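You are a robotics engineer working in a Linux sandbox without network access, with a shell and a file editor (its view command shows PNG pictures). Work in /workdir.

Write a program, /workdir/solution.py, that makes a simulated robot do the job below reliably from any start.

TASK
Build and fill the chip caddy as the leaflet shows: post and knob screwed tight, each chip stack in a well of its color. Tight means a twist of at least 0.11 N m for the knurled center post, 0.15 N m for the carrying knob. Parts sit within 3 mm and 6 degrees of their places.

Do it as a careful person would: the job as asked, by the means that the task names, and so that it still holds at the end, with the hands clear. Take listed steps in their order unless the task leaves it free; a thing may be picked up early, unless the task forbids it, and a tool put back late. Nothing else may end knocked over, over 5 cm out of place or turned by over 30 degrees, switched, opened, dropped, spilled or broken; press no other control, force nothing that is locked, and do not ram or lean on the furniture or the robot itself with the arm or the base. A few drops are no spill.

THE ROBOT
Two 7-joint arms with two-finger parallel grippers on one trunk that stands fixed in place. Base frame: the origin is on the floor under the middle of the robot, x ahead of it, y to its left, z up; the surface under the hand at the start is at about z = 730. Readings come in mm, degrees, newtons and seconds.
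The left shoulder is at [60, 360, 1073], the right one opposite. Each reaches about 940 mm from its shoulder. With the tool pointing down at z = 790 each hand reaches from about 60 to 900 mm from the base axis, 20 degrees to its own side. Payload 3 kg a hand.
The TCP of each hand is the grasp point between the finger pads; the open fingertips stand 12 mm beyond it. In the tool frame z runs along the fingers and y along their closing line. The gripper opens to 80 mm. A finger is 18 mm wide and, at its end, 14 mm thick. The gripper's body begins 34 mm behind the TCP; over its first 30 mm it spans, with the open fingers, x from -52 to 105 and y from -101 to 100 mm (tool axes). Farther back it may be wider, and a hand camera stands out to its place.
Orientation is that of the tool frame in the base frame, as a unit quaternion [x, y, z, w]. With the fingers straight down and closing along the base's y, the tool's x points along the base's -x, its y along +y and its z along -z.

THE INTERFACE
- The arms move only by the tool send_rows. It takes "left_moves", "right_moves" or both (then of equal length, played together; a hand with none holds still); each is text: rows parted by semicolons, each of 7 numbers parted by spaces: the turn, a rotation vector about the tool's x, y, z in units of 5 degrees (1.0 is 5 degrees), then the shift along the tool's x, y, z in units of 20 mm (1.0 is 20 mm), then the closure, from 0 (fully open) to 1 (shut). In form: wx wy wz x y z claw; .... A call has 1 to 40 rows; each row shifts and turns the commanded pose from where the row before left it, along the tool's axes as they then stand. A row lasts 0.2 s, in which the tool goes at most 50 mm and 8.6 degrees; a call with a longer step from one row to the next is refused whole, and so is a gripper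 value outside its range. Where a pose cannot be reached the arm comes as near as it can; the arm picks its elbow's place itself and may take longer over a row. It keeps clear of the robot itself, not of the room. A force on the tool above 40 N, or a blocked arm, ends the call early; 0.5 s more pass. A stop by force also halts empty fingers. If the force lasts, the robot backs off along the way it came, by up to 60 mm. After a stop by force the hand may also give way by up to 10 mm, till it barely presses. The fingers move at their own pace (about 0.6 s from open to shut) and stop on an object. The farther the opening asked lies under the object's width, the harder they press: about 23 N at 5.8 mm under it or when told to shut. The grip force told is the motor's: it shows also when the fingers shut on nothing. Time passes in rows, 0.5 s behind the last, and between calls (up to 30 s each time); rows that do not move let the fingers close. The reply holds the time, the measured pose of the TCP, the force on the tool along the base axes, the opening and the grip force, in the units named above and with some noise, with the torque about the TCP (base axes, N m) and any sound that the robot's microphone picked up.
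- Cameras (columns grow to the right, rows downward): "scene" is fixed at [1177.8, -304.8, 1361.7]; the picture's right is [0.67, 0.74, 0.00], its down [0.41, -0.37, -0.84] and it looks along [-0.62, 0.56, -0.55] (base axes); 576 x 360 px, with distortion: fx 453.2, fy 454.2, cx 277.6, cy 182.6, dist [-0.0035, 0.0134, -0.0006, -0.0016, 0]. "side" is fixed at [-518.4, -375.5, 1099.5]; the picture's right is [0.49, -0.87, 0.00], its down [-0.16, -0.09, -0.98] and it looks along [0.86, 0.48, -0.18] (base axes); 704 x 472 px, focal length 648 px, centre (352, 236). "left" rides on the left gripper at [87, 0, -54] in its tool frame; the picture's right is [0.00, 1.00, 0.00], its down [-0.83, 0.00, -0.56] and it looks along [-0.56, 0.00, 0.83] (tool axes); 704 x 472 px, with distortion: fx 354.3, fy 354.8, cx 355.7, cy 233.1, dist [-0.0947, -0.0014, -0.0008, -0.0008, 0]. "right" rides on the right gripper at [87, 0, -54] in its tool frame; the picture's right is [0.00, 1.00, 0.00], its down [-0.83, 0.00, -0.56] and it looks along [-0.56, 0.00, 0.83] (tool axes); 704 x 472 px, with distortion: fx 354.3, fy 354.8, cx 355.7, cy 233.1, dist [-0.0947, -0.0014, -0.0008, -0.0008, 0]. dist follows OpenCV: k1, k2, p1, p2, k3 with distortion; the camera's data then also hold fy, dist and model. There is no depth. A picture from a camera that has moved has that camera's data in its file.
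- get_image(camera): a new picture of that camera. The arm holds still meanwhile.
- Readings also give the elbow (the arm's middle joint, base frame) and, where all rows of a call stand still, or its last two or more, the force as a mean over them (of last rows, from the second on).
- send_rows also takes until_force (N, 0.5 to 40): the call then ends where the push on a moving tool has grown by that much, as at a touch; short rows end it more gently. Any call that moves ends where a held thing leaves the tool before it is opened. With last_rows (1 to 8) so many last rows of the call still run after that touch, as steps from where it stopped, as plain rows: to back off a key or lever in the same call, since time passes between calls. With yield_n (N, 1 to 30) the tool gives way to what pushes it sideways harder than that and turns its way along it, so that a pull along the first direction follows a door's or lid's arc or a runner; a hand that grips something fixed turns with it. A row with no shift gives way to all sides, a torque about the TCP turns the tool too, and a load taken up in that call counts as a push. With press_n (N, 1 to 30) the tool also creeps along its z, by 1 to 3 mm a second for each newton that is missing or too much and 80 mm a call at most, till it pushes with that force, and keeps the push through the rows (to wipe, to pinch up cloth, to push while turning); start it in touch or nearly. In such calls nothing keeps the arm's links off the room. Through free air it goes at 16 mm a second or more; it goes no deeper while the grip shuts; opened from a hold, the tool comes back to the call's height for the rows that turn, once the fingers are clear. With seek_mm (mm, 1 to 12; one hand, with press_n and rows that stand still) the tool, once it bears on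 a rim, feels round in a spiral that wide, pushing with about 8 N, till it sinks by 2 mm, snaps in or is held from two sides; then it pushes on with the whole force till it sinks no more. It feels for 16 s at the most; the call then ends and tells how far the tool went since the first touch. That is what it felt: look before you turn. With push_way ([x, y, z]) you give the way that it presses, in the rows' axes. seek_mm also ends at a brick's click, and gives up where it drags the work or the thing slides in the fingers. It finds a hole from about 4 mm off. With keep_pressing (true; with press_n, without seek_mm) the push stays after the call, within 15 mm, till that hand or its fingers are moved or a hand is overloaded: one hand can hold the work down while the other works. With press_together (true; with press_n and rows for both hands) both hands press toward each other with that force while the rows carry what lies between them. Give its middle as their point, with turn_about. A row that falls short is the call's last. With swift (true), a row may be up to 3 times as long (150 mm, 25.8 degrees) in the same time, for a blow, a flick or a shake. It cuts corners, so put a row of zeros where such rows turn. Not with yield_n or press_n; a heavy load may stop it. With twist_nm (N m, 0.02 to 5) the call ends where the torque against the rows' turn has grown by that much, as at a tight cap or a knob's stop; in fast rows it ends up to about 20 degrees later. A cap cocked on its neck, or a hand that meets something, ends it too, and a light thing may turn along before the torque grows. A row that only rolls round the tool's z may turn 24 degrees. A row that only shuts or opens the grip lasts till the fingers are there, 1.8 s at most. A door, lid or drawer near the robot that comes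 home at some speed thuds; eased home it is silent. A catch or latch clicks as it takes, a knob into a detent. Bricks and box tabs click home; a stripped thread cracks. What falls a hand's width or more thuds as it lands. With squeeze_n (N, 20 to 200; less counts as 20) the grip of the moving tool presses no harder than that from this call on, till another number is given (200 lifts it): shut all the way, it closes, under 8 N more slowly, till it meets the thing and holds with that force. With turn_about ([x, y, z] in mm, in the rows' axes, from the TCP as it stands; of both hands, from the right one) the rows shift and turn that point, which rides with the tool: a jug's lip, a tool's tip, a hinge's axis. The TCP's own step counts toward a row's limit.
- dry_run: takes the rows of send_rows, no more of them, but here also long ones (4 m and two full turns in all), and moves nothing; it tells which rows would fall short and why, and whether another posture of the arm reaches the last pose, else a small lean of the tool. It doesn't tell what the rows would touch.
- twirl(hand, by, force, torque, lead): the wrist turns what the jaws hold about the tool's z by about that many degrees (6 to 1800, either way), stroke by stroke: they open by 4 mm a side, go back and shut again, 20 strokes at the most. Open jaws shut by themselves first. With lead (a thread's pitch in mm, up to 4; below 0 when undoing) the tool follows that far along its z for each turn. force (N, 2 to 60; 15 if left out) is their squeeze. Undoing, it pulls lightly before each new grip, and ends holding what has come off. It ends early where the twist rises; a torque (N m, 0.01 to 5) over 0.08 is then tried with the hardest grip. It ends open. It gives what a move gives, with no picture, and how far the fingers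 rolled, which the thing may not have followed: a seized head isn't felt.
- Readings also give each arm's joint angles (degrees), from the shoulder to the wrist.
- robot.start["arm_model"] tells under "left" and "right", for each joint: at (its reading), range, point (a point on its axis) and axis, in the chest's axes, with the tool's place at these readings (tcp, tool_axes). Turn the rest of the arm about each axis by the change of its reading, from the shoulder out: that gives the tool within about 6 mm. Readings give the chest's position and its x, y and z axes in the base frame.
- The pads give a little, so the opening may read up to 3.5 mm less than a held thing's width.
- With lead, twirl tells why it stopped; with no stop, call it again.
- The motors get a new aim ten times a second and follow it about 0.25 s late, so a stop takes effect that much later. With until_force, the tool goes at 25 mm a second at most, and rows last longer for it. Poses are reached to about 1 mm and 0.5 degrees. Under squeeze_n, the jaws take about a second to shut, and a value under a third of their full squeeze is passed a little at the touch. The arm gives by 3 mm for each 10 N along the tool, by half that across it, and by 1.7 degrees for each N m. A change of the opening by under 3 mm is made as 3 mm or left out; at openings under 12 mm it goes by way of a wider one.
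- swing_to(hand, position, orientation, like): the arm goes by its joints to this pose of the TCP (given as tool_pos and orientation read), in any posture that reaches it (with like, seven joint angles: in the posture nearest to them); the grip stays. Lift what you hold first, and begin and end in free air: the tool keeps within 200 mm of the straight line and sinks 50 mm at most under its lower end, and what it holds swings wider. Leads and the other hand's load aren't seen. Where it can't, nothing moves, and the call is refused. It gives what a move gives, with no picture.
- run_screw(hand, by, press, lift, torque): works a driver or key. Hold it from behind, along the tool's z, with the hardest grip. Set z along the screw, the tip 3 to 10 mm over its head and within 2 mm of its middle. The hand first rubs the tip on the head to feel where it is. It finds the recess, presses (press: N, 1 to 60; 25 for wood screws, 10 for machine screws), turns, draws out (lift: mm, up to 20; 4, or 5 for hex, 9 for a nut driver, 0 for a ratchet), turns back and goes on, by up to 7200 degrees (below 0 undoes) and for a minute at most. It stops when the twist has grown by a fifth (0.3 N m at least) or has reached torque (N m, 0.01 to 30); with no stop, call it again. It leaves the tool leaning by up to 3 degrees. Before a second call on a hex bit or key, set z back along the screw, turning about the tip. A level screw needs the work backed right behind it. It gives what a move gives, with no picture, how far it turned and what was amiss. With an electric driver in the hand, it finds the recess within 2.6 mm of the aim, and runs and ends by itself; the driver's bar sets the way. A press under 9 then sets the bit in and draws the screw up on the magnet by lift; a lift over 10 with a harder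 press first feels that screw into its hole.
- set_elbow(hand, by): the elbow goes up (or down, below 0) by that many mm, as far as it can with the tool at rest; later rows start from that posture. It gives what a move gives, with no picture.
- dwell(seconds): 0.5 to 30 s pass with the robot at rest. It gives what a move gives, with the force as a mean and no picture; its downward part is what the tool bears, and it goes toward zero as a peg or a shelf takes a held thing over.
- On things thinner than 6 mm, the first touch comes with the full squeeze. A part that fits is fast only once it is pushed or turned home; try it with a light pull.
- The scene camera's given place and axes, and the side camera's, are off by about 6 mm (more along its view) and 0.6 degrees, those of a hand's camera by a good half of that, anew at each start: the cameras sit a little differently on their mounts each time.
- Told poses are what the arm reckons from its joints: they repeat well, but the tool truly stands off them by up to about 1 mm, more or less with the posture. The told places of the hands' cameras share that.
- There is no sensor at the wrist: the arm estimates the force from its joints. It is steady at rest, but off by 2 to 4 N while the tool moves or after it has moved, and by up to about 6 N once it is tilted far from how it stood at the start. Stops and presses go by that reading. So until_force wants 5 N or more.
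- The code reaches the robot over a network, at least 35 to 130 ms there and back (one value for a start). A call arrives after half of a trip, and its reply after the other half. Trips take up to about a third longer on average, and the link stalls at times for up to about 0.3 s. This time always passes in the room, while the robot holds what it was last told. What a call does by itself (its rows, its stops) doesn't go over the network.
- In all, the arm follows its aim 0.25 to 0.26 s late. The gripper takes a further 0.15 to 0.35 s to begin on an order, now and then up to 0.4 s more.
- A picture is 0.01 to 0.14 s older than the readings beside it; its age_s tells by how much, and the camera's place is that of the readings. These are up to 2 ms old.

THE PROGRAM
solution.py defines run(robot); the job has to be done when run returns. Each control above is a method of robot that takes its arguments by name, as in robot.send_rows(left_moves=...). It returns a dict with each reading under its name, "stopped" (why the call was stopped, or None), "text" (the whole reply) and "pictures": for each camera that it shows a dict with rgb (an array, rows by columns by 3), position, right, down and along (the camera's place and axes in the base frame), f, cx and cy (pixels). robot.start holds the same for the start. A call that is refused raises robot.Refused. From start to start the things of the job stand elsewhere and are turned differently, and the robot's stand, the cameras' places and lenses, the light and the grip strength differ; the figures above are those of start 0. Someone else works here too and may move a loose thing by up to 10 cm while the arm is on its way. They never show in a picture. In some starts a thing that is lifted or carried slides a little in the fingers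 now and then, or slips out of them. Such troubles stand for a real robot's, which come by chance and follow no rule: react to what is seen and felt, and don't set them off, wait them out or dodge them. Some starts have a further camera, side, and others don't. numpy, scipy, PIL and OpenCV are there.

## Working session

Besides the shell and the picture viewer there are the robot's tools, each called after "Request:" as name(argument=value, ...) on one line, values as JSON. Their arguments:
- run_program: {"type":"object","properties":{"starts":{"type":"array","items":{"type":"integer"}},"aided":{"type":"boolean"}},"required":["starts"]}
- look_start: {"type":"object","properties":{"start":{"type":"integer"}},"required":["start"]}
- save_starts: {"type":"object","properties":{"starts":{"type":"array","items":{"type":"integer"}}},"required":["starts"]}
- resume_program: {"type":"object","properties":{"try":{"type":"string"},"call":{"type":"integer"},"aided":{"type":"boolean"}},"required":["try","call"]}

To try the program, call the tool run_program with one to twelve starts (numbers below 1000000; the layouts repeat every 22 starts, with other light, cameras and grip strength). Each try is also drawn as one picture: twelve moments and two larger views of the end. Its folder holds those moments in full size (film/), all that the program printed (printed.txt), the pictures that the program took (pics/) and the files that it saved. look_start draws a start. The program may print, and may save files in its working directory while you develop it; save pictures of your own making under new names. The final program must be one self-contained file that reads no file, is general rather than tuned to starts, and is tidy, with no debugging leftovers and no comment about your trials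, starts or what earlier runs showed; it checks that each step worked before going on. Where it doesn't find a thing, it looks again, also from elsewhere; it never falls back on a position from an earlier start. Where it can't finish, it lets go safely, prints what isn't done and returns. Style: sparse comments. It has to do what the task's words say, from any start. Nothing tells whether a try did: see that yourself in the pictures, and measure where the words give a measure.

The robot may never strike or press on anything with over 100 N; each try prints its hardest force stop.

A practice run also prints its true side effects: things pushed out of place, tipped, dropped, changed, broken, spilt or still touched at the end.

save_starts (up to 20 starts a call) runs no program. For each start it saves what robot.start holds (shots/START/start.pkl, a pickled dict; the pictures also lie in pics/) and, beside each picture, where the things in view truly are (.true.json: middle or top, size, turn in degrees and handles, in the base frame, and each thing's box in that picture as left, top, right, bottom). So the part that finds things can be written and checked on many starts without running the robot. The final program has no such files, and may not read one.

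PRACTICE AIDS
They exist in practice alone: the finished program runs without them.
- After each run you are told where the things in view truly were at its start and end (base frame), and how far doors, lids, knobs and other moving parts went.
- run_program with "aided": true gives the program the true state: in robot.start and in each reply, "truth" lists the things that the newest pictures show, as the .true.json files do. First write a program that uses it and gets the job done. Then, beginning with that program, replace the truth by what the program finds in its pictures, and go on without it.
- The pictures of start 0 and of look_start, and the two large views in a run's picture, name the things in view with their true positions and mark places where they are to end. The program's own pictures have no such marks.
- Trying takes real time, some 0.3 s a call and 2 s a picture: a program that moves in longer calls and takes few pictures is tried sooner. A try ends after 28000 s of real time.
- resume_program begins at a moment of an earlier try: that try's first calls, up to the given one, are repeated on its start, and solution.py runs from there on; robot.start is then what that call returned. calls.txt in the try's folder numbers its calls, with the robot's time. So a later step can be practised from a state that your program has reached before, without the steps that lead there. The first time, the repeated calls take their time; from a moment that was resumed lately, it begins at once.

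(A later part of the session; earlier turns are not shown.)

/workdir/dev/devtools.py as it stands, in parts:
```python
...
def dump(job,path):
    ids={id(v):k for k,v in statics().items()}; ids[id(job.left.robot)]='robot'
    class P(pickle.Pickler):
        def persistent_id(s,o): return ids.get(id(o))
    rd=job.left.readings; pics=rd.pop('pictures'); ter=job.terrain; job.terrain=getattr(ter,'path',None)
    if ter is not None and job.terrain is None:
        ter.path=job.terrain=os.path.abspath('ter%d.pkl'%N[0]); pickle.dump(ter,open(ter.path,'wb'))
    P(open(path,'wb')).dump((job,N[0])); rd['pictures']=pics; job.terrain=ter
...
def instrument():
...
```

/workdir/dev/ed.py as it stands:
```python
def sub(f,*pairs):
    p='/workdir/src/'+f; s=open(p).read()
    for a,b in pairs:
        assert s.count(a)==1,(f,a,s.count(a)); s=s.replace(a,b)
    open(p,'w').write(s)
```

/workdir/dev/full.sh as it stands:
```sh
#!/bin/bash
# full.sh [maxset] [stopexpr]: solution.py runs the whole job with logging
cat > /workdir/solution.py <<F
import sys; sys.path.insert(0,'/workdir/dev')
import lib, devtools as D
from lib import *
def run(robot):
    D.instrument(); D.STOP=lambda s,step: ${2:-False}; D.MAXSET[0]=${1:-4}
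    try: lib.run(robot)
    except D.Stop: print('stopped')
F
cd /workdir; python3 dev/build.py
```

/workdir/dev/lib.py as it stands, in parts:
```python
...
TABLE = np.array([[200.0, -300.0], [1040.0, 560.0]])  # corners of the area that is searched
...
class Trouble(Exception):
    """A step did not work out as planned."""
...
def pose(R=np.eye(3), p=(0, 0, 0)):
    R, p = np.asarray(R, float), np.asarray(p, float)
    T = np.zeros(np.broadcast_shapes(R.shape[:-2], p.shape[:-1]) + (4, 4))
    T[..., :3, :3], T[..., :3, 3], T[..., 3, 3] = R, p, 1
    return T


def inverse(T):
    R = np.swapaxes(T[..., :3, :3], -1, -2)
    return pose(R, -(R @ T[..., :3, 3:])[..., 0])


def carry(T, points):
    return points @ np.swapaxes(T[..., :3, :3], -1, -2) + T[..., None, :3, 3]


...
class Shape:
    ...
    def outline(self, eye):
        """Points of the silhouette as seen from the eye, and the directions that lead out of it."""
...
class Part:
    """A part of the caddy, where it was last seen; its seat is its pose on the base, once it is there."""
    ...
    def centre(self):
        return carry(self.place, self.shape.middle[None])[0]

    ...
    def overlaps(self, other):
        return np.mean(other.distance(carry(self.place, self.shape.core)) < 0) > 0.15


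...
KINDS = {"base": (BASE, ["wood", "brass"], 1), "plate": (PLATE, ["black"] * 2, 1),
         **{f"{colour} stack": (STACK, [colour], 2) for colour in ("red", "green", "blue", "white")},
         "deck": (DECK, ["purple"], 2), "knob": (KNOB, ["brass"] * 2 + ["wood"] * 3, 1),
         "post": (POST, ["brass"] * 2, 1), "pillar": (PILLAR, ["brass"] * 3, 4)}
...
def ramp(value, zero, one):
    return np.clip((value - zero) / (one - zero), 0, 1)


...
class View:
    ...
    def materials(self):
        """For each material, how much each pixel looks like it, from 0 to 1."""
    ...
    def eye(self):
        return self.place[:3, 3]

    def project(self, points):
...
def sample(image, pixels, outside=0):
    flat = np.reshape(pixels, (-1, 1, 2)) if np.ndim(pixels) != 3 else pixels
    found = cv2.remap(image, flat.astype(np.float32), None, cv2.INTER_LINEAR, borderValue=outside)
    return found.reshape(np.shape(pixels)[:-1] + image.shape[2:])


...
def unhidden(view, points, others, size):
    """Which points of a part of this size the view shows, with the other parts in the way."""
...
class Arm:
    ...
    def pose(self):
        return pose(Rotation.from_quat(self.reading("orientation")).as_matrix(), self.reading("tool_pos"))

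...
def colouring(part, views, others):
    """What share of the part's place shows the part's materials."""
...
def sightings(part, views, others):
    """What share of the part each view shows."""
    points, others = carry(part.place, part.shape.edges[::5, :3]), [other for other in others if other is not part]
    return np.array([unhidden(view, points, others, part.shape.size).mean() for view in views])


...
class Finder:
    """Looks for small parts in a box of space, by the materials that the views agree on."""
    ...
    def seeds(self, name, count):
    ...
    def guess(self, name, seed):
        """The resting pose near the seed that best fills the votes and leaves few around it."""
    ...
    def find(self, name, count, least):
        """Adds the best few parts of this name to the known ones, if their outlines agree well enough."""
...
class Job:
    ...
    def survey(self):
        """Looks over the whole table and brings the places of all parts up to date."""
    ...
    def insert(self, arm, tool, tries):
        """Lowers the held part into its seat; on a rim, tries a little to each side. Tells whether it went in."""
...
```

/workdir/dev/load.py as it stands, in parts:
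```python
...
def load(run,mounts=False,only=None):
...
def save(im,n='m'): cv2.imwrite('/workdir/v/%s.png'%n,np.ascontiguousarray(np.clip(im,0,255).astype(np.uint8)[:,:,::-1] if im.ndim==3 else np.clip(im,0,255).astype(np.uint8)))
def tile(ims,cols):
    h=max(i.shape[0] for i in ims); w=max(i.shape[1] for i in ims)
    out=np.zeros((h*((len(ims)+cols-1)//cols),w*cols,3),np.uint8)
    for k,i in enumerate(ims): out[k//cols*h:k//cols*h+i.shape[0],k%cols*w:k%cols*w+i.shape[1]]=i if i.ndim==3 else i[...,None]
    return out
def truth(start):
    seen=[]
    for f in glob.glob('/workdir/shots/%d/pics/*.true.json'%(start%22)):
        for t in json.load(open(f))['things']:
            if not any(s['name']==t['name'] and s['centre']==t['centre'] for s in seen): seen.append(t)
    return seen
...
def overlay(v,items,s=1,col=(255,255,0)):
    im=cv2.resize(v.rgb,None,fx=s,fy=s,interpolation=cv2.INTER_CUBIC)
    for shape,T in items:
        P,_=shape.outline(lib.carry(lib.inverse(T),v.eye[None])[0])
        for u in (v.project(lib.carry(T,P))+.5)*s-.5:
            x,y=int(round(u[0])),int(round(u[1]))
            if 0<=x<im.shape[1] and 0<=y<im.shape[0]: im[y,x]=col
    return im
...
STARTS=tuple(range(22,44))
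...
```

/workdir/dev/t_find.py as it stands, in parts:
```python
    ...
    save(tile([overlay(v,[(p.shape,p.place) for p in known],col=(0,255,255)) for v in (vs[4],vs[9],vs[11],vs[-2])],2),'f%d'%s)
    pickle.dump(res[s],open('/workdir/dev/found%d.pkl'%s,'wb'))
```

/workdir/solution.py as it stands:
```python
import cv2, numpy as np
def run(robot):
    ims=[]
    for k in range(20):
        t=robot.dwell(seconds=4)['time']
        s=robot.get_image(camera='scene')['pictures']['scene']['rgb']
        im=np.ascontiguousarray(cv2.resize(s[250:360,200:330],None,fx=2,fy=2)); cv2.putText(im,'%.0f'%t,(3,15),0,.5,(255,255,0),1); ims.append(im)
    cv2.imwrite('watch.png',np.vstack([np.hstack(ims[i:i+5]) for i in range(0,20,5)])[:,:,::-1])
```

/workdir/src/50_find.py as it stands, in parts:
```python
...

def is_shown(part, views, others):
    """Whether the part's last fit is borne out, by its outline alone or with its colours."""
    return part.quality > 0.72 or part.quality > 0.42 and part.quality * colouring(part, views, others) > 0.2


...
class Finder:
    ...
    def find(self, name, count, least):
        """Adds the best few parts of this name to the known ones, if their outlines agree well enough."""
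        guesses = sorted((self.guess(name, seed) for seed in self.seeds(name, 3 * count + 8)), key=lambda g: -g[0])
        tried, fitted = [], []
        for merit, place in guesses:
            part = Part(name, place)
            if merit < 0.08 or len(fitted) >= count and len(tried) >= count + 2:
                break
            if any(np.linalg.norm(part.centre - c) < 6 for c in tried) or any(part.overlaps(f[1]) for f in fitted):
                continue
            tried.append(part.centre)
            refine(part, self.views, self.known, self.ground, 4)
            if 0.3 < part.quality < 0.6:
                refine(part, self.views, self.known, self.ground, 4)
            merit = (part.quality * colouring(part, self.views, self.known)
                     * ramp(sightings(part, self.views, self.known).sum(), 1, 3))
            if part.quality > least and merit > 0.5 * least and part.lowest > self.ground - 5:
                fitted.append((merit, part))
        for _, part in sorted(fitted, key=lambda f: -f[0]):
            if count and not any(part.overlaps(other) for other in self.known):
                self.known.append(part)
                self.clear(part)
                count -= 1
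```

```bash
cd /workdir/dev; cat load.py; cat > t_f2.py <<'E'
from load import *
from lib import *
import lib
s=int(sys.argv[1]); name=sys.argv[2]
vs,arms,T=survey(s); g=T[2,3]-29
found=[Part(*p) for p in pickle.load(open('found%d.pkl'%s,'rb'))]
known=[p for p in found if p.name!=name]
print([ (x['name'],x['centre']) for x in truth(s) if name.split()[0] in x['name']])
r=lib.refine
def refine(p,views,others,ground,d):
    b=p.centre; r(p,views,others,ground,d); print(b.round(),'->',p.centre.round(),'t%.0f q%.2f col%.2f sight%.1f'%(p.tilt,p.quality,colouring(p,views,others),sightings(p,views,others).sum()))
lib.refine=refine
F=Finder(vs,TABLE,g,known,[name]); F.find(name,KINDS[name][2],0.56)
ps=[p for p in known if p.name==name]+[p for p in found if p.name==name]
ims=[]
for p in ps:
    w=sightings(p,vs,known)/[np.linalg.norm(v.eye-p.centre) for v in vs]
    for k in np.argsort(-w)[:3]:
        v=vs[k]; im=overlay(v,[(p.shape,p.place)],col=(0,255,255)); c=v.project(p.centre[None])[0]; ims.append(cv2.getRectSubPix(im,(230,200),tuple(map(float,c))))
save(tile(ims,6))
E
python3 t_f2.py 41 "blue stack"
```

```text
import sys,glob,json,re,os
sys.path.insert(0,'/workdir/dev')
import numpy as np, cv2, lib
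np.set_printoptions(suppress=True,precision=2,linewidth=170)
class FakeArm:
    def __init__(s,side): s.side=side; s.mount=np.eye(4)
def rundir(run):
    g=glob.glob('/workdir/runs/%s'%run) or glob.glob('/workdir/runs/%s*'%run); return g[0]
def load(run,mounts=False,only=None):
    d=rundir(run); fs=[f for f in sorted(glob.glob(d+'/pics/*.png'),key=lambda f:int(os.path.basename(f).split('_')[0])) if '/000_' not in f]
    meta=[json.loads(l) for l in open(d+'/views.jsonl')]
    fs=fs[len(fs)-len(meta):]
    arms={s:FakeArm(s) for s in('left','right')}; vs=[]
    for f,m in zip(fs,meta):
        a=arms[m['side']]; a.opening=m['opening']; a.camera=np.array(m['camera'])
        if mounts: a.mount=np.array(m['mount'])
        if only is not None and m['n'] not in only: continue
        j=json.load(open(f[:-4]+'.json')); j['rgb']=cv2.imread(f)[:,:,::-1]
        v=lib.View(j,a); v.file=f; v.n=m['n']; vs.append(v)
    return vs,arms
def save(im,n='m'): cv2.imwrite('/workdir/v/%s.png'%n,np.ascontiguousarray(np.clip(im,0,255).astype(np.uint8)[:,:,::-1] if im.ndim==3 else np.clip(im,0,255).astype(np.uint8)))
def tile(ims,cols):
    h=max(i.shape[0] for i in ims); w=max(i.shape[1] for i in ims)
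    out=np.zeros((h*((len(ims)+cols-1)//cols),w*cols,3),np.uint8)
    for k,i in enumerate(ims): out[k//cols*h:k//cols*h+i.shape[0],k%cols*w:k%cols*w+i.shape[1]]=i if i.ndim==3 else i[...,None]
    return out
def truth(start):
    seen=[]
    for f in glob.glob('/workdir/shots/%d/pics/*.true.json'%(start%22)):
        for t in json.load(open(f))['things']:
            if not any(s['name']==t['name'] and s['centre']==t['centre'] for s in seen): seen.append(t)
    return seen
def heat(h,lo,hi): return cv2.applyColorMap(np.clip((np.nan_to_num(h,nan=lo)-lo)/(hi-lo)*255,0,255).astype(np.uint8),cv2.COLORMAP_TURBO)[:,:,::-1]*np.isfinite(h)[...,None].astype(np.uint8)
def overlay(v,items,s=1,col=(255,255,0)):
    im=cv2.resize(v.rgb,None,fx=s,fy=s,interpolation=cv2.INTER_CUBIC)
    for shape,T in items:
        P,_=shape.outline(lib.carry(lib.inverse(T),v.eye[None])[0])
        for u in (v.project(lib.carry(T,P))+.5)*s-.5:
            x,y=int(round(u[0])),int(round(u[1]))
            if 0<=x<im.shape[1] and 0<=y<im.shape[0]: im[y,x]=col
    return im
def crop(v,shape,T,size=200,others=(),mm=None):
    c=lib.carry(T,shape.middle[None])[0]; u=v.project(c); r=(mm or shape.size*1.25)*v.focal[0]/np.linalg.norm(c-v.eye)*1.15; s=size/2/r
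    M=np.array([[s,0,size/2-u[0]*s],[0,s,size/2-u[1]*s]]); im=cv2.warpAffine(v.rgb,M,(size,size),flags=cv2.INTER_CUBIC)
    for sh,TT,col in [(shape,T,(0,255,255))]+[(a,b,(255,0,255)) for a,b in others]:
        P,_=sh.outline(lib.carry(lib.inverse(TT),v.eye[None])[0])
        for q in v.project(lib.carry(TT,P))*s+M[:,2]:
            x,y=int(round(q[0])),int(round(q[1]))
            if 0<=x<size and 0<=y<size: im[y,x]=col
    return im
STARTS=tuple(range(22,44))
import pickle
def survey(s):
    vs,arms=load('01[23]_start%d'%s); T,arms['left'].mount,arms['right'].mount=pickle.load(open('/workdir/dev/calib.pkl','rb'))[s]
    for v in vs: v.mask_fingers()
    for a in arms.values(): a.white=lib.white_of([v for v in vs if v.arm is a],T)
    return vs,arms,T

COL=dict(brass=(255,200,0),wood=(130,70,20),black=(90,90,90),purple=(200,0,255),red=(255,0,0),green=(0,255,0),blue=(0,80,255),white=(255,255,255),mat=(60,50,20),table=(0,50,60))
def classes(v): return np.clip(sum(m[...,None]*np.array(COL[k]) for k,m in v.materials.items()),0,255).astype(np.uint8)
[('blue chip stack', [635.0, -102.0, 749.0]), ('blue chip stack', [836.0, 321.0, 780.0])]
[ 637. -101.  753.] -> [ 636. -102.  750.] t90 q0.82 col0.75 sight15.1
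[943. 223. 751.] -> [952. 230. 741.] t86 q0.37 col0.89 sight10.8
[952. 230. 741.] -> [956. 231. 740.] t81 q0.41 col0.89 sight10.9
[948. 211. 749.] -> [951. 216. 743.] t77 q0.12 col0.83 sight10.9
[841. 324. 785.] -> [837. 321. 781.] t0 q0.73 col0.67 sight10.2
```

View /workdir/v/m.png

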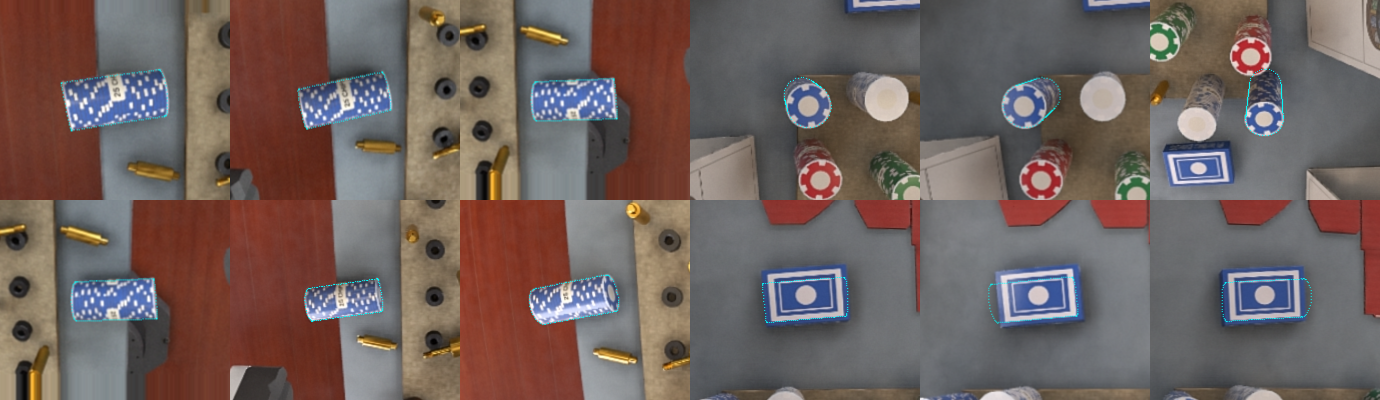

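```bash
cd /workdir/dev; cat > /tmp/n.py <<'E'
import sys; sys.path.insert(0,'/workdir/dev')
from load import *
from collections import Counter
c=Counter()
for s in range(22):
    tr=truth(s); c.update({t['name'] for t in tr})
    b=[t for t in tr if t['name']=='caddy base'][0]
    print(s,[(np.round(np.array(t['centre'])-b['centre']).tolist(),t.get('size'),t.get('turn')) for t in tr if 'blue card' in t['name']])
print(c)
E
python3 /tmp/n.py
```

```text
0 []
1 []
2 []
3 []
4 []
5 []
6 []
7 []
8 []
9 []
10 []
11 []
12 []
13 []
14 []
15 []
16 []
17 []
18 []
19 []
20 []
21 []
Counter({'white chip stack': 22, 'red chip stack': 22, 'green chip stack': 22, 'blue chip stack': 22, 'guide plate': 22, 'caddy base': 22, 'brass pillar': 22, 'purple card deck': 22})
```

```bash
cd /workdir/dev; cat > t_false.py <<'E'
from load import *
from lib import *
import lib
from multiprocessing import Pool
def halo(part,views,others):
    others=[o for o in others if o is not part]; shown=[]
    for view in views:
        pts,out=part.shape.outline(carry(inverse(part.place),view.eye[None])[0])
        w=carry(part.place,pts+4*out); seen=unhidden(view,w,others,part.shape.size)
        shown.append(np.max([sample(view.materials[m],view.project(w)) for m in set(part.materials)],0)[seen])
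    return np.concatenate(shown).sum()/(sum(map(len,shown))+20)
def one(s):
    vs,arms,T=survey(s); g=T[2,3]-29; out=[]
    known=[Part(*p) for p in pickle.load(open('found%d.pkl'%s,'rb'))]
    if s==41:
        p=[p for p in known if p.name=='blue stack' and p.centre[0]>900][0]; p.place=pose(p=(837,321,739.5))
    for p in known[2:]:
        refine(p,vs,known,g,1.5); out.append((s,True,p.name,p.centre,p.tilt,p.quality,colouring(p,vs,known),halo(p,vs,known),sightings(p,vs,known).sum()))
    names=[n for n in KINDS if n not in('base','plate')]
    F=Finder(vs,TABLE,g,known,names)
    for n in names:
        for merit,place in sorted((F.guess(n,seed) for seed in F.seeds(n,8)),key=lambda g:-g[0])[:5]:
            if merit<0.08: break
            p=Part(n,place); refine(p,vs,known,g,4)
            if 0.3<p.quality<0.6: refine(p,vs,known,g,4)
            if p.quality>0.35 and p.lowest>g-5 and not any(p.overlaps(o) for o in known):
                out.append((s,False,n,p.centre-T[:3,3],p.tilt,p.quality,colouring(p,vs,known),halo(p,vs,known),sightings(p,vs,known).sum()))
    return out
if __name__=='__main__':
    R=sum(Pool(2).map(one,STARTS),[]); pickle.dump(R,open('false.pkl','wb'))
    for r in R:
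        if not r[1] and r[5]*r[6]>0.15: print(r[0],r[2],r[3].round(),'t%.0f q%.2f col%.2f halo%.2f sight%.1f'%r[4:])
    for n in KINDS:
        A=np.array([r[5:] for r in R if r[1] and r[2]==n])
        if len(A): print(n,'q',np.percentile(A[:,0],(0,10,50)),'col',np.percentile(A[:,1],(0,10,50)),'halo',np.percentile(A[:,2],(50,90,100)),'sight',A[:,3].min().round(1))
E
export OMP_NUM_THREADS=1 OPENBLAS_NUM_THREADS=1; time python3 t_false.py
```

```text
23 deck [-276.   47.   25.] t0 q0.46 col0.41 halo0.33 sight3.2
26 pillar [ 237. -263.    2.] t62 q0.43 col0.53 halo0.15 sight9.0
30 pillar [ 147. -233.  -19.] t88 q0.51 col0.33 halo0.08 sight4.6
36 pillar [ -70. -238.    2.] t90 q0.44 col0.69 halo0.31 sight11.3
red stack q [0.64 0.68 0.73] col [0.72 0.76 0.8 ] halo [0.01 0.02 0.1 ] sight 10.9
green stack q [0.58 0.63 0.7 ] col [0.69 0.72 0.75] halo [0. 0. 0.] sight 11.8
blue stack q [0.6  0.65 0.72] col [0.58 0.6  0.67] halo [0.   0.01 0.1 ] sight 10.1
white stack q [0.55 0.64 0.71] col [0.65 0.71 0.82] halo [0.12 0.23 0.36] sight 11.9
deck q [0.66 0.69 0.73] col [0.73 0.85 0.92] halo [0.01 0.06 0.12] sight 3.5
knob q [0.66 0.69 0.76] col [0.56 0.61 0.7 ] halo [0.02 0.08 0.14] sight 11.5
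post q [0.58 0.63 0.76] col [0.78 0.83 0.91] halo [0.01 0.03 0.13] sight 11.7
pillar q [0.65 0.73 0.8 ] col [0.72 0.82 0.95] halo [0.   0.02 0.25] sight 6.9
real	3m53.380s
user	6m53.363s
sys	0m16.585s
```

```bash
cd /workdir/dev; cat > /tmp/n.py <<'E'
import sys; sys.path.insert(0,'/workdir/dev')
from t_false import *
R=pickle.load(open('false.pkl','rb'))
for n in KINDS:
    A=np.array([r[5:] for r in R if r[1] and r[2]==n])
    if len(A): print(n,np.sort(A[:,0]*(A[:,1]-A[:,2]))[:5],np.sort(A[:,0]*(A[:,1]-1.5*A[:,2]))[:5])
vs,arms,T=survey(41); known=[Part(*p) for p in pickle.load(open('found41.pkl','rb'))]
p=[p for p in known if p.name=='blue stack' and p.centre[0]>900][0]
print(colouring(p,vs,known),halo(p,vs,known))
for s in (22,30,35,41):
    vs,arms,T=survey(s); known=[Part(*p) for p in pickle.load(open('found%d.pkl'%s,'rb'))]; g=T[2,3]-29
    known=[p for p in known if not(p.name=='blue stack' and p.centre[0]>940)]
    F=Finder(vs,np.array([[880,100],[1040,400.]]),g,known,['blue stack']); seed=next(F.seeds('blue stack',1))
    for k in range(8):
        m,pl=F.guess('blue stack',seed); p=Part('blue stack',pl); refine(p,vs,known,g,4); refine(p,vs,known,g,4)
        print(s,p.centre.round(),'m%.2f q%.2f col%.2f halo%.2f low%.1f'%(m,p.quality,colouring(p,vs,known),halo(p,vs,known),p.lowest-g))
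E
python3 /tmp/n.py
```

```text
red stack [0.5  0.51 0.51 0.52 0.52] [0.5  0.5  0.51 0.51 0.51]
green stack [0.43 0.43 0.44 0.45 0.45] [0.43 0.43 0.44 0.45 0.45]
blue stack [0.39 0.41 0.41 0.41 0.42] [0.39 0.41 0.41 0.41 0.41]
white stack [0.32 0.33 0.33 0.34 0.37] [0.2  0.21 0.26 0.29 0.3 ]
deck [0.54 0.56 0.56 0.57 0.58] [0.51 0.52 0.55 0.56 0.56]
knob [0.34 0.43 0.44 0.44 0.48] [0.32 0.39 0.42 0.42 0.46]
post [0.42 0.43 0.53 0.59 0.63] [0.38 0.42 0.53 0.58 0.63]
pillar [0.47 0.5  0.51 0.53 0.55] [0.44 0.47 0.49 0.51 0.55]
0.80290693 0.6312142
22 [954. 265. 744.] m0.53 q0.14 col0.83 halo0.47 low-6.8
22 [946. 251. 741.] m0.49 q0.31 col0.69 halo0.19 low-9.5
22 [975. 253. 741.] m0.57 q0.33 col0.71 halo0.19 low-9.1
22 [946. 251. 741.] m0.56 q0.31 col0.68 halo0.19 low-9.5
22 [962. 252. 741.] m0.51 q0.26 col0.74 halo0.19 low-9.1
22 [951. 278. 748.] m0.55 q0.41 col0.88 halo0.61 low-7.0
22 [955. 282. 737.] m0.54 q0.43 col0.89 halo0.69 low-17.4
22 [955. 258. 755.] m0.52 q0.08 col0.75 halo0.39 low0.0
30 [972. 257. 737.] m0.54 q0.30 col0.75 halo0.20 low-14.1
30 [952. 279. 739.] m0.50 q0.42 col0.89 halo0.57 low-12.7
30 [969. 257. 754.] m0.55 q0.28 col0.65 halo0.30 low0.0
30 [948. 280. 742.] m0.54 q0.38 col0.90 halo0.38 low-9.4
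30 [952. 278. 739.] m0.53 q0.42 col0.89 halo0.57 low-12.7
30 [940. 255. 750.] m0.55 q0.22 col0.67 halo0.28 low-4.1
30 [952. 278. 739.] m0.50 q0.44 col0.89 halo0.57 low-12.2
30 [973. 257. 737.] m0.47 q0.30 col0.74 halo0.21 low-14.2
35 [954. 227. 745.] m0.53 q0.56 col0.87 halo0.70 low-6.5
35 [951. 203. 756.] m0.49 q0.18 col0.69 halo0.29 low3.6
35 [954. 201. 743.] m0.54 q0.23 col0.74 halo0.22 low-11.5
35 [942. 203. 754.] m0.55 q0.20 col0.67 halo0.29 low2.7
35 [951. 203. 756.] m0.51 q0.19 col0.68 halo0.28 low4.5
35 [956. 231. 726.] m0.58 q0.45 col0.86 halo0.60 low-26.7
35 [955. 227. 730.] m0.50 q0.40 col0.87 halo0.53 low-27.5
35 [949. 220. 740.] m0.50 q0.19 col0.81 halo0.55 low-27.4
41 [956. 228. 737.] m0.56 q0.39 col0.90 halo0.61 low-14.1
41 [956. 230. 740.] m0.50 q0.41 col0.89 halo0.67 low-15.0
41 [938. 223. 749.] m0.54 q0.17 col0.81 halo0.28 low-7.5
41 [947. 230. 742.] m0.55 q0.27 col0.88 halo0.36 low-16.3
41 [956. 230. 740.] m0.54 q0.38 col0.89 halo0.66 low-15.1
41 [956. 230. 740.] m0.54 q0.41 col0.89 halo0.68 low-15.0
41 [955. 228. 739.] m0.50 q0.36 col0.89 halo0.65 low-15.8
41 [976. 205. 739.] m0.48 q0.33 col0.73 halo0.24 low-11.7
```

```bash
cd /workdir; cat > /tmp/e4.py <<'E'
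import sys; sys.path.insert(0,'/workdir/dev')
from ed import sub
sub('50_find.py',('''def is_shown(part''','''def overflow(part, views, others):
    """What share of the surroundings of the part's outline shows its materials too, as on a larger thing."""
    shown = []
    for view in views:
        points, outward = part.shape.outline(carry(inverse(part.place), view.eye[None])[0])
        points = carry(part.place, points + 4 * outward)
        alike = [sample(view.materials[material], view.project(points)) for material in part.materials]
        shown.append(np.max(alike, 0)[unhidden(view, points, others, part.shape.size)])
    return np.concatenate(shown).sum() / (sum(map(len, shown)) + 20)


def is_shown(part'''),
('''            merit = (part.quality * colouring(part, self.views, self.known)
                     * ramp(sightings(part, self.views, self.known).sum(), 1, 3))
''','''            evidence = part, self.views, self.known
            merit = part.quality * (colouring(*evidence) - overflow(*evidence)) * ramp(sightings(*evidence).sum(), 1, 3)
'''))
E
python3 /tmp/e4.py; python3 dev/build.py; cd dev;  export OMP_NUM_THREADS=1 OPENBLAS_NUM_THREADS=1; (python3 t_find.py 22 23 24 25 26 27 28 29 30 31 41 > /tmp/f1.txt 2>&1) & (python3 t_find.py 32 33 34 35 36 37 38 39 40 42 43 > /tmp/f2.txt 2>&1); wait; cat /tmp/f1.txt /tmp/f2.txt; cd ..; dev/full.sh 5
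```

```text
passes 1 22 18 t 2.8 19.3 24.6  gre:1.4/0.59/0
passes 1 23 18 t 2.8 17.8 22.6 
passes 1 24 18 t 2.5 17.7 22.6 
passes 1 25 18 t 2.4 18.0 23.1 
passes 1 26 18 t 2.5 18.5 23.9 
passes 1 27 18 t 2.5 18.1 23.0 
passes 2 28 18 t 2.5 23.5 28.7  gre:2.6/0.59/0 whi:2.7/0.55/0
passes 1 29 18 t 2.7 18.3 23.1 
passes 2 30 18 t 2.4 23.2 28.2  gre:2.7/0.60/0 blu:3.3/0.67/0 pos:-1.0/0.58/99
passes 1 31 18 t 2.4 17.1 22.1 
passes 1 41 18 t 2.5 17.9 22.7 
passes 1 32 18 t 2.7 18.7 23.9 
passes 1 33 18 t 2.8 17.8 22.6 
passes 1 34 18 t 2.5 18.1 23.3 
passes 1 35 18 t 2.5 17.4 22.6 
passes 1 36 18 t 2.6 18.4 23.8 
passes 1 37 18 t 2.6 18.3 23.2  dec:10.1/0.71/78
passes 2 38 18 t 2.4 22.5 27.1 
passes 1 39 18 t 2.3 17.6 22.4 
passes 1 40 18 t 2.4 17.6 22.7  pos:-1.0/0.57/90
passes 1 42 18 t 2.4 17.7 22.6 
passes 1 43 18 t 2.5 17.8 22.8 
```

```bash
cd /workdir; cat solution.py; python3 -c "import sys; sys.path.insert(0,'dev'); import lib, devtools; devtools.instrument(); print('ok')"
ps aux | grep -c "t_find"
```

```text
import sys; sys.path.insert(0,'/workdir/dev')
import lib, devtools as D
from lib import *
def run(robot):
    D.instrument(); D.STOP=lambda s,step: False; D.MAXSET[0]=5
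    try: lib.run(robot)
    except D.Stop: print('stopped')
ok
1
```

Request:
run_program(starts=[58,63,59,61])

```text
start 58: the program ran to its end; ended at 1606 s after 866 calls; force stops 0; side effects: none; picture: runs/032_start58/film.png
truly, at the start (base frame, mm): caddy base middle [588.0, 205.0, 755.0], turned 0.0 degrees; brass pillar middle [353.0, 219.0, 764.0], turned -125.0 degrees; brass pillar middle [406.0, 206.0, 764.0], turned -121.0 degrees; brass pillar middle [583.0, -44.0, 755.0], turned -149.0 degrees; brass pillar middle [843.0, -20.0, 764.0], turned 40.0 degrees; guide plate middle [370.0, 77.0, 751.0], turned 0.0 degrees; white chip stack middle [915.0, 224.0, 761.0], turned 72.0 degrees; red chip stack middle [811.0, 88.0, 780.0], turned 88.0 degrees; green chip stack middle [745.0, 8.0, 780.0], turned -11.0 degrees; blue chip stack middle [751.0, 149.0, 780.0], turned 141.0 degrees; white chip stack middle [751.0, 77.0, 780.0], turned -172.0 degrees; red chip stack middle [824.0, 149.0, 780.0], turned -125.0 degrees; green chip stack middle [776.0, 219.0, 780.0], turned 17.0 degrees; blue chip stack middle [808.0, 363.0, 773.0], turned -68.0 degrees; purple card deck middle [313.0, 270.0, 783.0], turned 0.0 degrees; purple card deck middle [305.0, 323.0, 783.0], turned 75.0 degrees
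truly, at the end (base frame, mm): caddy base middle [590.0, 206.0, 755.0], turned 4.0 degrees; brass pillar middle [548.0, 291.0, 778.0], turned -96.0 degrees; brass pillar middle [505.0, 163.0, 778.0], turned -14.0 degrees; brass pillar middle [632.0, 120.0, 778.0], turned 161.0 degrees; brass pillar middle [675.0, 248.0, 778.0], turned -9.0 degrees; guide plate middle [590.0, 205.0, 808.0], turned -176.0 degrees; white chip stack middle [669.0, 211.0, 792.0], turned -11.0 degrees; red chip stack middle [540.0, 147.0, 792.0], turned -38.0 degrees; green chip stack middle [595.0, 127.0, 792.0], turned -3.0 degrees; blue chip stack middle [531.0, 256.0, 792.0], turned 123.0 degrees; white chip stack middle [512.0, 201.0, 792.0], turned -148.0 degrees; red chip stack middle [642.0, 264.0, 792.0], turned -75.0 degrees; green chip stack middle [585.0, 283.0, 792.0], turned 23.0 degrees; blue chip stack middle [650.0, 155.0, 792.0], turned 82.0 degrees; purple card deck middle [593.0, 176.0, 795.0], turned -176.0 degrees; purple card deck middle [587.0, 235.0, 795.0], turned -176.0 degrees
Setback: the post did not get tight.
The post is tight at 0.26 N m.
Setback: there is no clear way for the right hand.
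The knob is tight at 0.29 N m.

start 63: the program ran to its end; ended at 1370 s after 743 calls; force stops 0; side effects: none; picture: runs/032_start63/film.png
truly, at the start (base frame, mm): caddy base middle [588.0, 205.0, 755.0], turned 0.0 degrees; brass pillar middle [553.0, -21.0, 764.0], turned -104.0 degrees; brass pillar middle [606.0, 37.0, 764.0], turned 24.0 degrees; brass pillar middle [835.0, 196.0, 764.0], turned -92.0 degrees; brass pillar middle [699.0, -67.0, 737.0], turned -13.0 degrees; guide plate middle [370.0, 77.0, 751.0], turned 0.0 degrees; white chip stack middle [842.0, 251.0, 780.0], turned 124.0 degrees; red chip stack middle [767.0, 309.0, 780.0], turned 6.0 degrees; green chip stack middle [839.0, 87.0, 780.0], turned -174.0 degrees; blue chip stack middle [635.0, -102.0, 749.0], turned 8.0 degrees; white chip stack middle [751.0, 77.0, 780.0], turned -172.0 degrees; red chip stack middle [824.0, 149.0, 780.0], turned -125.0 degrees; green chip stack middle [751.0, 221.0, 780.0], turned -78.0 degrees; blue chip stack middle [836.0, 321.0, 780.0], turned -100.0 degrees; purple card deck middle [319.0, 348.0, 745.0], turned -66.0 degrees; purple card deck middle [288.0, 221.0, 783.0], turned 152.0 degrees
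truly, at the end (base frame, mm): caddy base middle [590.0, 201.0, 755.0], turned 1.0 degrees; brass pillar middle [503.0, 162.0, 778.0], turned -73.0 degrees; brass pillar middle [552.0, 288.0, 778.0], turned 50.0 degrees; brass pillar middle [677.0, 239.0, 778.0], turned -41.0 degrees; brass pillar middle [628.0, 114.0, 778.0], turned 165.0 degrees; guide plate middle [590.0, 200.0, 808.0], turned 1.0 degrees; white chip stack middle [512.0, 198.0, 792.0], turned 1.0 degrees; red chip stack middle [644.0, 256.0, 792.0], turned 25.0 degrees; green chip stack middle [588.0, 279.0, 792.0], turned 73.0 degrees; blue chip stack middle [647.0, 146.0, 792.0], turned 159.0 degrees; white chip stack middle [669.0, 201.0, 792.0], turned -177.0 degrees; red chip stack middle [537.0, 144.0, 792.0], turned 16.0 degrees; green chip stack middle [592.0, 122.0, 792.0], turned -90.0 degrees; blue chip stack middle [534.0, 254.0, 792.0], turned -141.0 degrees; purple card deck middle [590.0, 230.0, 795.0], turned -179.0 degrees; purple card deck middle [590.0, 171.0, 795.0], turned -179.0 degrees
The post is tight at 0.17 N m.
The knob is tight at 0.30 N m.

start 59: the program ran to its end; ended at 851 s after 505 calls; force stops 0; side effects: pressed on front wall with the arm or base; picture: runs/032_start59/film.png
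truly, at the start (base frame, mm): caddy base middle [590.0, 199.0, 755.0], turned -1.0 degrees; brass pillar middle [536.0, -65.0, 737.0], turned 16.0 degrees; brass pillar middle [604.0, -5.0, 764.0], turned -3.0 degrees; brass pillar middle [805.0, 2.0, 764.0], turned -102.0 degrees; brass pillar middle [781.0, -43.0, 764.0], turned -94.0 degrees; guide plate middle [369.0, 76.0, 751.0], turned -1.0 degrees; white chip stack middle [847.0, 211.0, 780.0], turned 7.0 degrees; red chip stack middle [755.0, 283.0, 780.0], turned 46.0 degrees; green chip stack middle [690.0, -107.0, 749.0], turned -6.0 degrees; blue chip stack middle [752.0, 139.0, 780.0], turned 140.0 degrees; white chip stack middle [750.0, 67.0, 780.0], turned -173.0 degrees; red chip stack middle [825.0, 137.0, 780.0], turned -126.0 degrees; green chip stack middle [753.0, 211.0, 780.0], turned -79.0 degrees; blue chip stack middle [857.0, 382.0, 749.0], turned 3.0 degrees; purple card deck middle [317.0, 270.0, 783.0], turned -1.0 degrees; purple card deck middle [279.0, 385.0, 739.0], turned -169.0 degrees
truly, at the end (base frame, mm): caddy base middle [590.0, 199.0, 755.0], turned -1.0 degrees; brass pillar middle [502.0, 165.0, 778.0], turned 179.0 degrees; brass pillar middle [625.0, 111.0, 778.0], turned -8.0 degrees; brass pillar middle [679.0, 234.0, 778.0], turned -155.0 degrees; brass pillar middle [555.0, 288.0, 778.0], turned 20.0 degrees; guide plate middle [373.0, 108.0, 751.0], turned -1.0 degrees; white chip stack middle [847.0, 211.0, 780.0], turned 7.0 degrees; red chip stack middle [755.0, 283.0, 780.0], turned 46.0 degrees; green chip stack middle [690.0, -107.0, 749.0], turned -6.0 degrees; blue chip stack middle [752.0, 139.0, 780.0], turned 140.0 degrees; white chip stack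 middle [750.0, 67.0, 780.0], turned -173.0 degrees; red chip stack middle [825.0, 137.0, 780.0], turned -126.0 degrees; green chip stack middle [754.0, 211.0, 780.0], turned -79.0 degrees; blue chip stack middle [857.0, 382.0, 749.0], turned 3.0 degrees; purple card deck middle [317.0, 270.0, 783.0], turned -1.0 degrees; purple card deck middle [279.0, 385.0, 739.0], turned -169.0 degrees
The post is tight at 0.32 N m.
Setback: the plate is no longer where it was.
Setback: the left hand did not get where it was sent.
Setback: the left hand did not get where it was sent.
Setback: the left hand did not get where it was sent.
Setback: the left hand did not get where it was sent.
Not done: plate
Not done: deck, deck
Not done: white stack, red stack, white stack, red stack
Not done: green stack, blue stack, green stack, blue stack
Not done: knob

start 61: the program ran to its end; ended at 1030 s after 566 calls; force stops 0; side effects: none; picture: runs/032_start61/film.png
truly, at the start (base frame, mm): caddy base middle [588.0, 255.0, 755.0], turned 0.0 degrees; brass pillar middle [733.0, 46.0, 764.0], turned -22.0 degrees; brass pillar middle [504.0, 86.0, 764.0], turned -1.0 degrees; brass pillar middle [654.0, 28.0, 764.0], turned -72.0 degrees; brass pillar middle [688.0, -15.0, 737.0], turned -46.0 degrees; guide plate middle [370.0, 127.0, 751.0], turned 0.0 degrees; white chip stack middle [824.0, 271.0, 780.0], turned 0.0 degrees; red chip stack middle [751.0, 343.0, 780.0], turned 47.0 degrees; green chip stack middle [824.0, 127.0, 780.0], turned 94.0 degrees; blue chip stack middle [751.0, 199.0, 780.0], turned 141.0 degrees; white chip stack middle [751.0, 127.0, 780.0], turned -172.0 degrees; red chip stack middle [824.0, 199.0, 780.0], turned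 -125.0 degrees; green chip stack middle [751.0, 271.0, 780.0], turned -78.0 degrees; blue chip stack middle [927.0, 376.0, 749.0], turned -88.0 degrees; purple card deck middle [307.0, 402.0, 745.0], turned -45.0 degrees; purple card deck middle [370.0, 283.0, 783.0], turned 5.0 degrees
truly, at the end (base frame, mm): caddy base middle [589.0, 254.0, 755.0], turned 0.0 degrees; brass pillar middle [553.0, 342.0, 778.0], turned 34.0 degrees; brass pillar middle [625.0, 166.0, 778.0], turned 15.0 degrees; brass pillar middle [677.0, 290.0, 778.0], turned -75.0 degrees; brass pillar middle [501.0, 217.0, 778.0], turned -145.0 degrees; guide plate middle [589.0, 253.0, 808.0], turned 0.0 degrees; white chip stack middle [512.0, 253.0, 792.0], turned 7.0 degrees; red chip stack middle [645.0, 308.0, 792.0], turned 32.0 degrees; green chip stack middle [589.0, 176.0, 792.0], turned -160.0 degrees; blue chip stack middle [535.0, 310.0, 792.0], turned -95.0 degrees; white chip stack middle [668.0, 253.0, 792.0], turned -130.0 degrees; red chip stack middle [535.0, 198.0, 792.0], turned -52.0 degrees; green chip stack middle [590.0, 331.0, 792.0], turned -113.0 degrees; blue chip stack middle [644.0, 199.0, 792.0], turned -143.0 degrees; purple card deck middle [590.0, 284.0, 795.0], turned -180.0 degrees; purple card deck middle [590.0, 225.0, 795.0], turned 0.0 degrees
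The post is tight at 0.24 N m.
The knob is tight at 0.24 N m.
```

```bash
cd /workdir; for s in 58 59; do echo == $s; grep -E "^(TAKE|TROUBLE|SURVEY|   LOWER)" runs/032_start$s/log.txt | cut -c1-200; done
```

```text
== 58
SURVEY 50 missing [] seated 1
TAKE post [635.3 -38.1 751.5] tilt90 left cost16.5 lean76 h58 tilts 26/76 -> seat [587.5 205.5 794.3]
   LOWER True off=[-0.2  0.4  5.3] [12.2  6.1]
TROUBLE the post did not get tight [('advance', 1863), ('tighten', 1849)]
SURVEY 296 missing [] seated 2
TAKE pillar [406.3 206.3 765.3] tilt0 left cost0.8 lean-15 h37 tilts 15/15 -> seat [503.9 164.  778.8]
   LOWER True off=[ 0.3 -0.3 -0.9] [ 5.6 -0.8]
TAKE pillar [582.5 -43.  756.3] tilt0 left cost1.7 lean0 h37 tilts 0/0 -> seat [631.7 121.1 778.7]
   LOWER True off=[ 0.5 -0.6 -0.4] [-0.4]
TAKE pillar [353.2 219.4 765.3] tilt0 left cost2.2 lean-30 h37 tilts 30/30 -> seat [546.9 291.3 779.3]
   LOWER True off=[-0.8 -0.4 -0.7] [-0.6]
TAKE green stack [745.4   8.5 781.3] tilt0 left cost2.2 lean0 h70 tilts 0/0 -> spot [536.   60.  781.3]
TAKE pillar [843.1 -19.4 765.3] tilt0 left cost10.1 lean25 h37 tilts 25/25 -> seat [674.6 247.8 779.1]
   LOWER True off=[-0.3  0.1 -1.3] [-1.3]
TAKE plate [370.3  77.6 751.7] tilt0 left cost2.1 lean0 h16 tilts 0/0 -> seat [589.  206.3 808.6]
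   LOWER True off=[0.  0.2 0. ] [0.]
TAKE deck [313.6 270.5 784.3] tilt0 right cost4.3 lean0 h80 tilts 0/0 -> seat [591.  176.5 795.8]
TROUBLE there is no clear way for the right hand [('advance', 1868), ('take', 1750), ('reach_for', 1727), ('travel', 1531)]
SURVEY 490 missing [] seated 7
TAKE deck [313.1 270.8 775.3] tilt0 right cost4.6 lean0 h80 tilts 0/0 -> seat [591.1 176.5 796.1]
TAKE deck [312.6 271.4 780.6] tilt4 right cost4.5 lean0 h80 tilts 4/0 -> seat [591.1 176.5 796.1]
   LOWER True off=[ 1.4 -0.3 -1.2] [-1.1]
TAKE deck [305.5 323.3 784.3] tilt0 left cost5.2 lean0 h75 tilts 45/45 -> seat [586.5 235.2 796.5]
   LOWER True off=[-0.1 -0.2 -1.6] [-1.6]
TAKE white stack [751.4  77.2 781.3] tilt0 left cost1.7 lean0 h76 tilts 0/0 -> seat [511.1 200.4 793.2]
   LOWER True off=[-0.   1.3  0. ] [0.1]
TAKE red stack [824.3 149.1 781.3] tilt0 left cost3.2 lean0 h76 tilts 0/0 -> seat [640.8 264.4 793.4]
   LOWER True off=[-0.1 -0.2 -0.8] [-0.8]
TAKE red stack [811.3  88.3 781.3] tilt0 left cost3.0 lean15 h76 tilts 15/15 -> seat [537.9 147.2 793.1]
   LOWER True off=[ 0.6 -0.3 -1.2] [-1.2]
TAKE white stack [914.8 224.6 762.8] tilt109 left cost5.4 lean-82 h54 tilts 27/8 -> spot [368.   24.  759.3]
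TAKE white stack [373.5  23.6 757.4] tilt95 left cost3.7 lean-45 h64 tilts 40/45 -> spot [368.   24.  781.3]
TAKE white stack [369.3  25.2 781.3] tilt0 left cost1.2 lean0 h70 tilts 0/0 -> seat [666.7 211.  793.2]
   LOWER True off=[0.2 0.6 0. ] [9.3 9.5 0. ]
TAKE green stack [536.3  61.6 781.3] tilt0 left cost1.1 lean0 h76 tilts 0/0 -> seat [594.7 128.3 793. ]
   LOWER True off=[ 0.3 -0.3  0.2] [0.2]
TAKE blue stack [751.5 149.2 781.3] tilt0 left cost1.7 lean0 h76 tilts 0/0 -> seat [530.7 257.6 793.1]
   LOWER True off=[ 0.2 -0.5  0.7] [0.7]
TAKE green stack [776.4 219.1 781.3] tilt0 left cost4.3 lean0 h76 tilts 0/0 -> seat [584.3 284.6 792.7]
   LOWER True off=[ 0.8 -0.3  0.5] [0.6]
TAKE blue stack [807.8 363.3 774. ] tilt45 left cost8.4 lean70 h42 tilts 25/70 -> spot [344.   24.  781.3]
TAKE blue stack [348.7  25.5 781.3] tilt0 left cost4.1 lean0 h70 tilts 0/0 -> seat [647.7 155.2 792.7]
   LOWER True off=[0.3 0.1 0.3] [0.3]
TAKE knob [526.3 -40.5 749.5] tilt90 right cost6.2 lean60 h51 tilts 30/60 -> seat [588.4 205.9 852.8]
   LOWER True off=[0.2 0.1 6.7] [10.2  7.8]
== 59
SURVEY 50 missing [] seated 1
TAKE post [563.3  22.1 751.3] tilt90 left cost6.1 lean75 h58 tilts 15/75 -> seat [590.2 198.8 794.2]
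   LOWER True off=[0.4 0.2 5.9] [12.9  6. ]
TAKE pillar [604.2  -4.1 765.1] tilt0 left cost1.3 lean0 h34 tilts 0/0 -> seat [625.  110.3 778.9]
   LOWER True off=[-0.5 -0.1 -0.1] [-0.1]
TAKE pillar [780.6 -42.1 765.1] tilt0 left cost2.7 lean15 h34 tilts 15/15 -> seat [555.3 288.1 778.9]
   LOWER True off=[ 0.3  0.2 -0.9] [-0.8]
TAKE pillar [804.6   1.9 765.1] tilt0 right cost9.1 lean30 h37 tilts 30/30 -> seat [678.9 233.5 778.7]
   LOWER True off=[-0.1  0.1 -1. ] [-1.]
TAKE pillar [536.  -64.9 737.4] tilt90 right cost11.1 lean64 h34 tilts 26/64 -> seat [502.  164.4 778.5]
   LOWER True off=[-1.   0.4 -1.2] [-1.2]
TAKE plate [369.3  76.2 751.6] tilt0 left cost1.5 lean0 h16 tilts 0/0 -> seat [590.7 199.5 808.6]
TROUBLE the plate is no longer where it was [('advance', 1868), ('take', 1750), ('reach_for', 1731)]
SURVEY 272 missing [] seated 6
TAKE plate [374.1 104.3 751.6] tilt0 left cost2.0 lean0 h16 tilts 0/0 -> seat [590.4 199.5 808.3]
TROUBLE the left hand did not get where it was sent [('advance', 1869), ('put', 1776), ('travel', 1528), ('go', 659)]
SURVEY 343 missing [] seated 6
TAKE plate [373.9 104.7 751.6] tilt0 left cost2.3 lean0 h16 tilts 0/0 -> seat [590.3 199.6 808.5]
TROUBLE the left hand did not get where it was sent [('advance', 1869), ('put', 1776), ('travel', 1528), ('go', 659)]
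SURVEY 412 missing [] seated 6
TAKE plate [373.2 105.7 751.6] tilt0 left cost2.1 lean0 h16 tilts 0/0 -> seat [590.3 199.5 808.5]
TROUBLE the left hand did not get where it was sent [('advance', 1869), ('put', 1776), ('travel', 1528), ('go', 659)]
SURVEY 482 missing [] seated 6
TAKE plate [372.9 106.7 751.6] tilt0 left cost3.4 lean0 h16 tilts 0/0 -> seat [590.5 199.5 808.6]
TROUBLE the left hand did not get where it was sent [('advance', 1869), ('put', 1776), ('travel', 1528), ('go', 659)]
```

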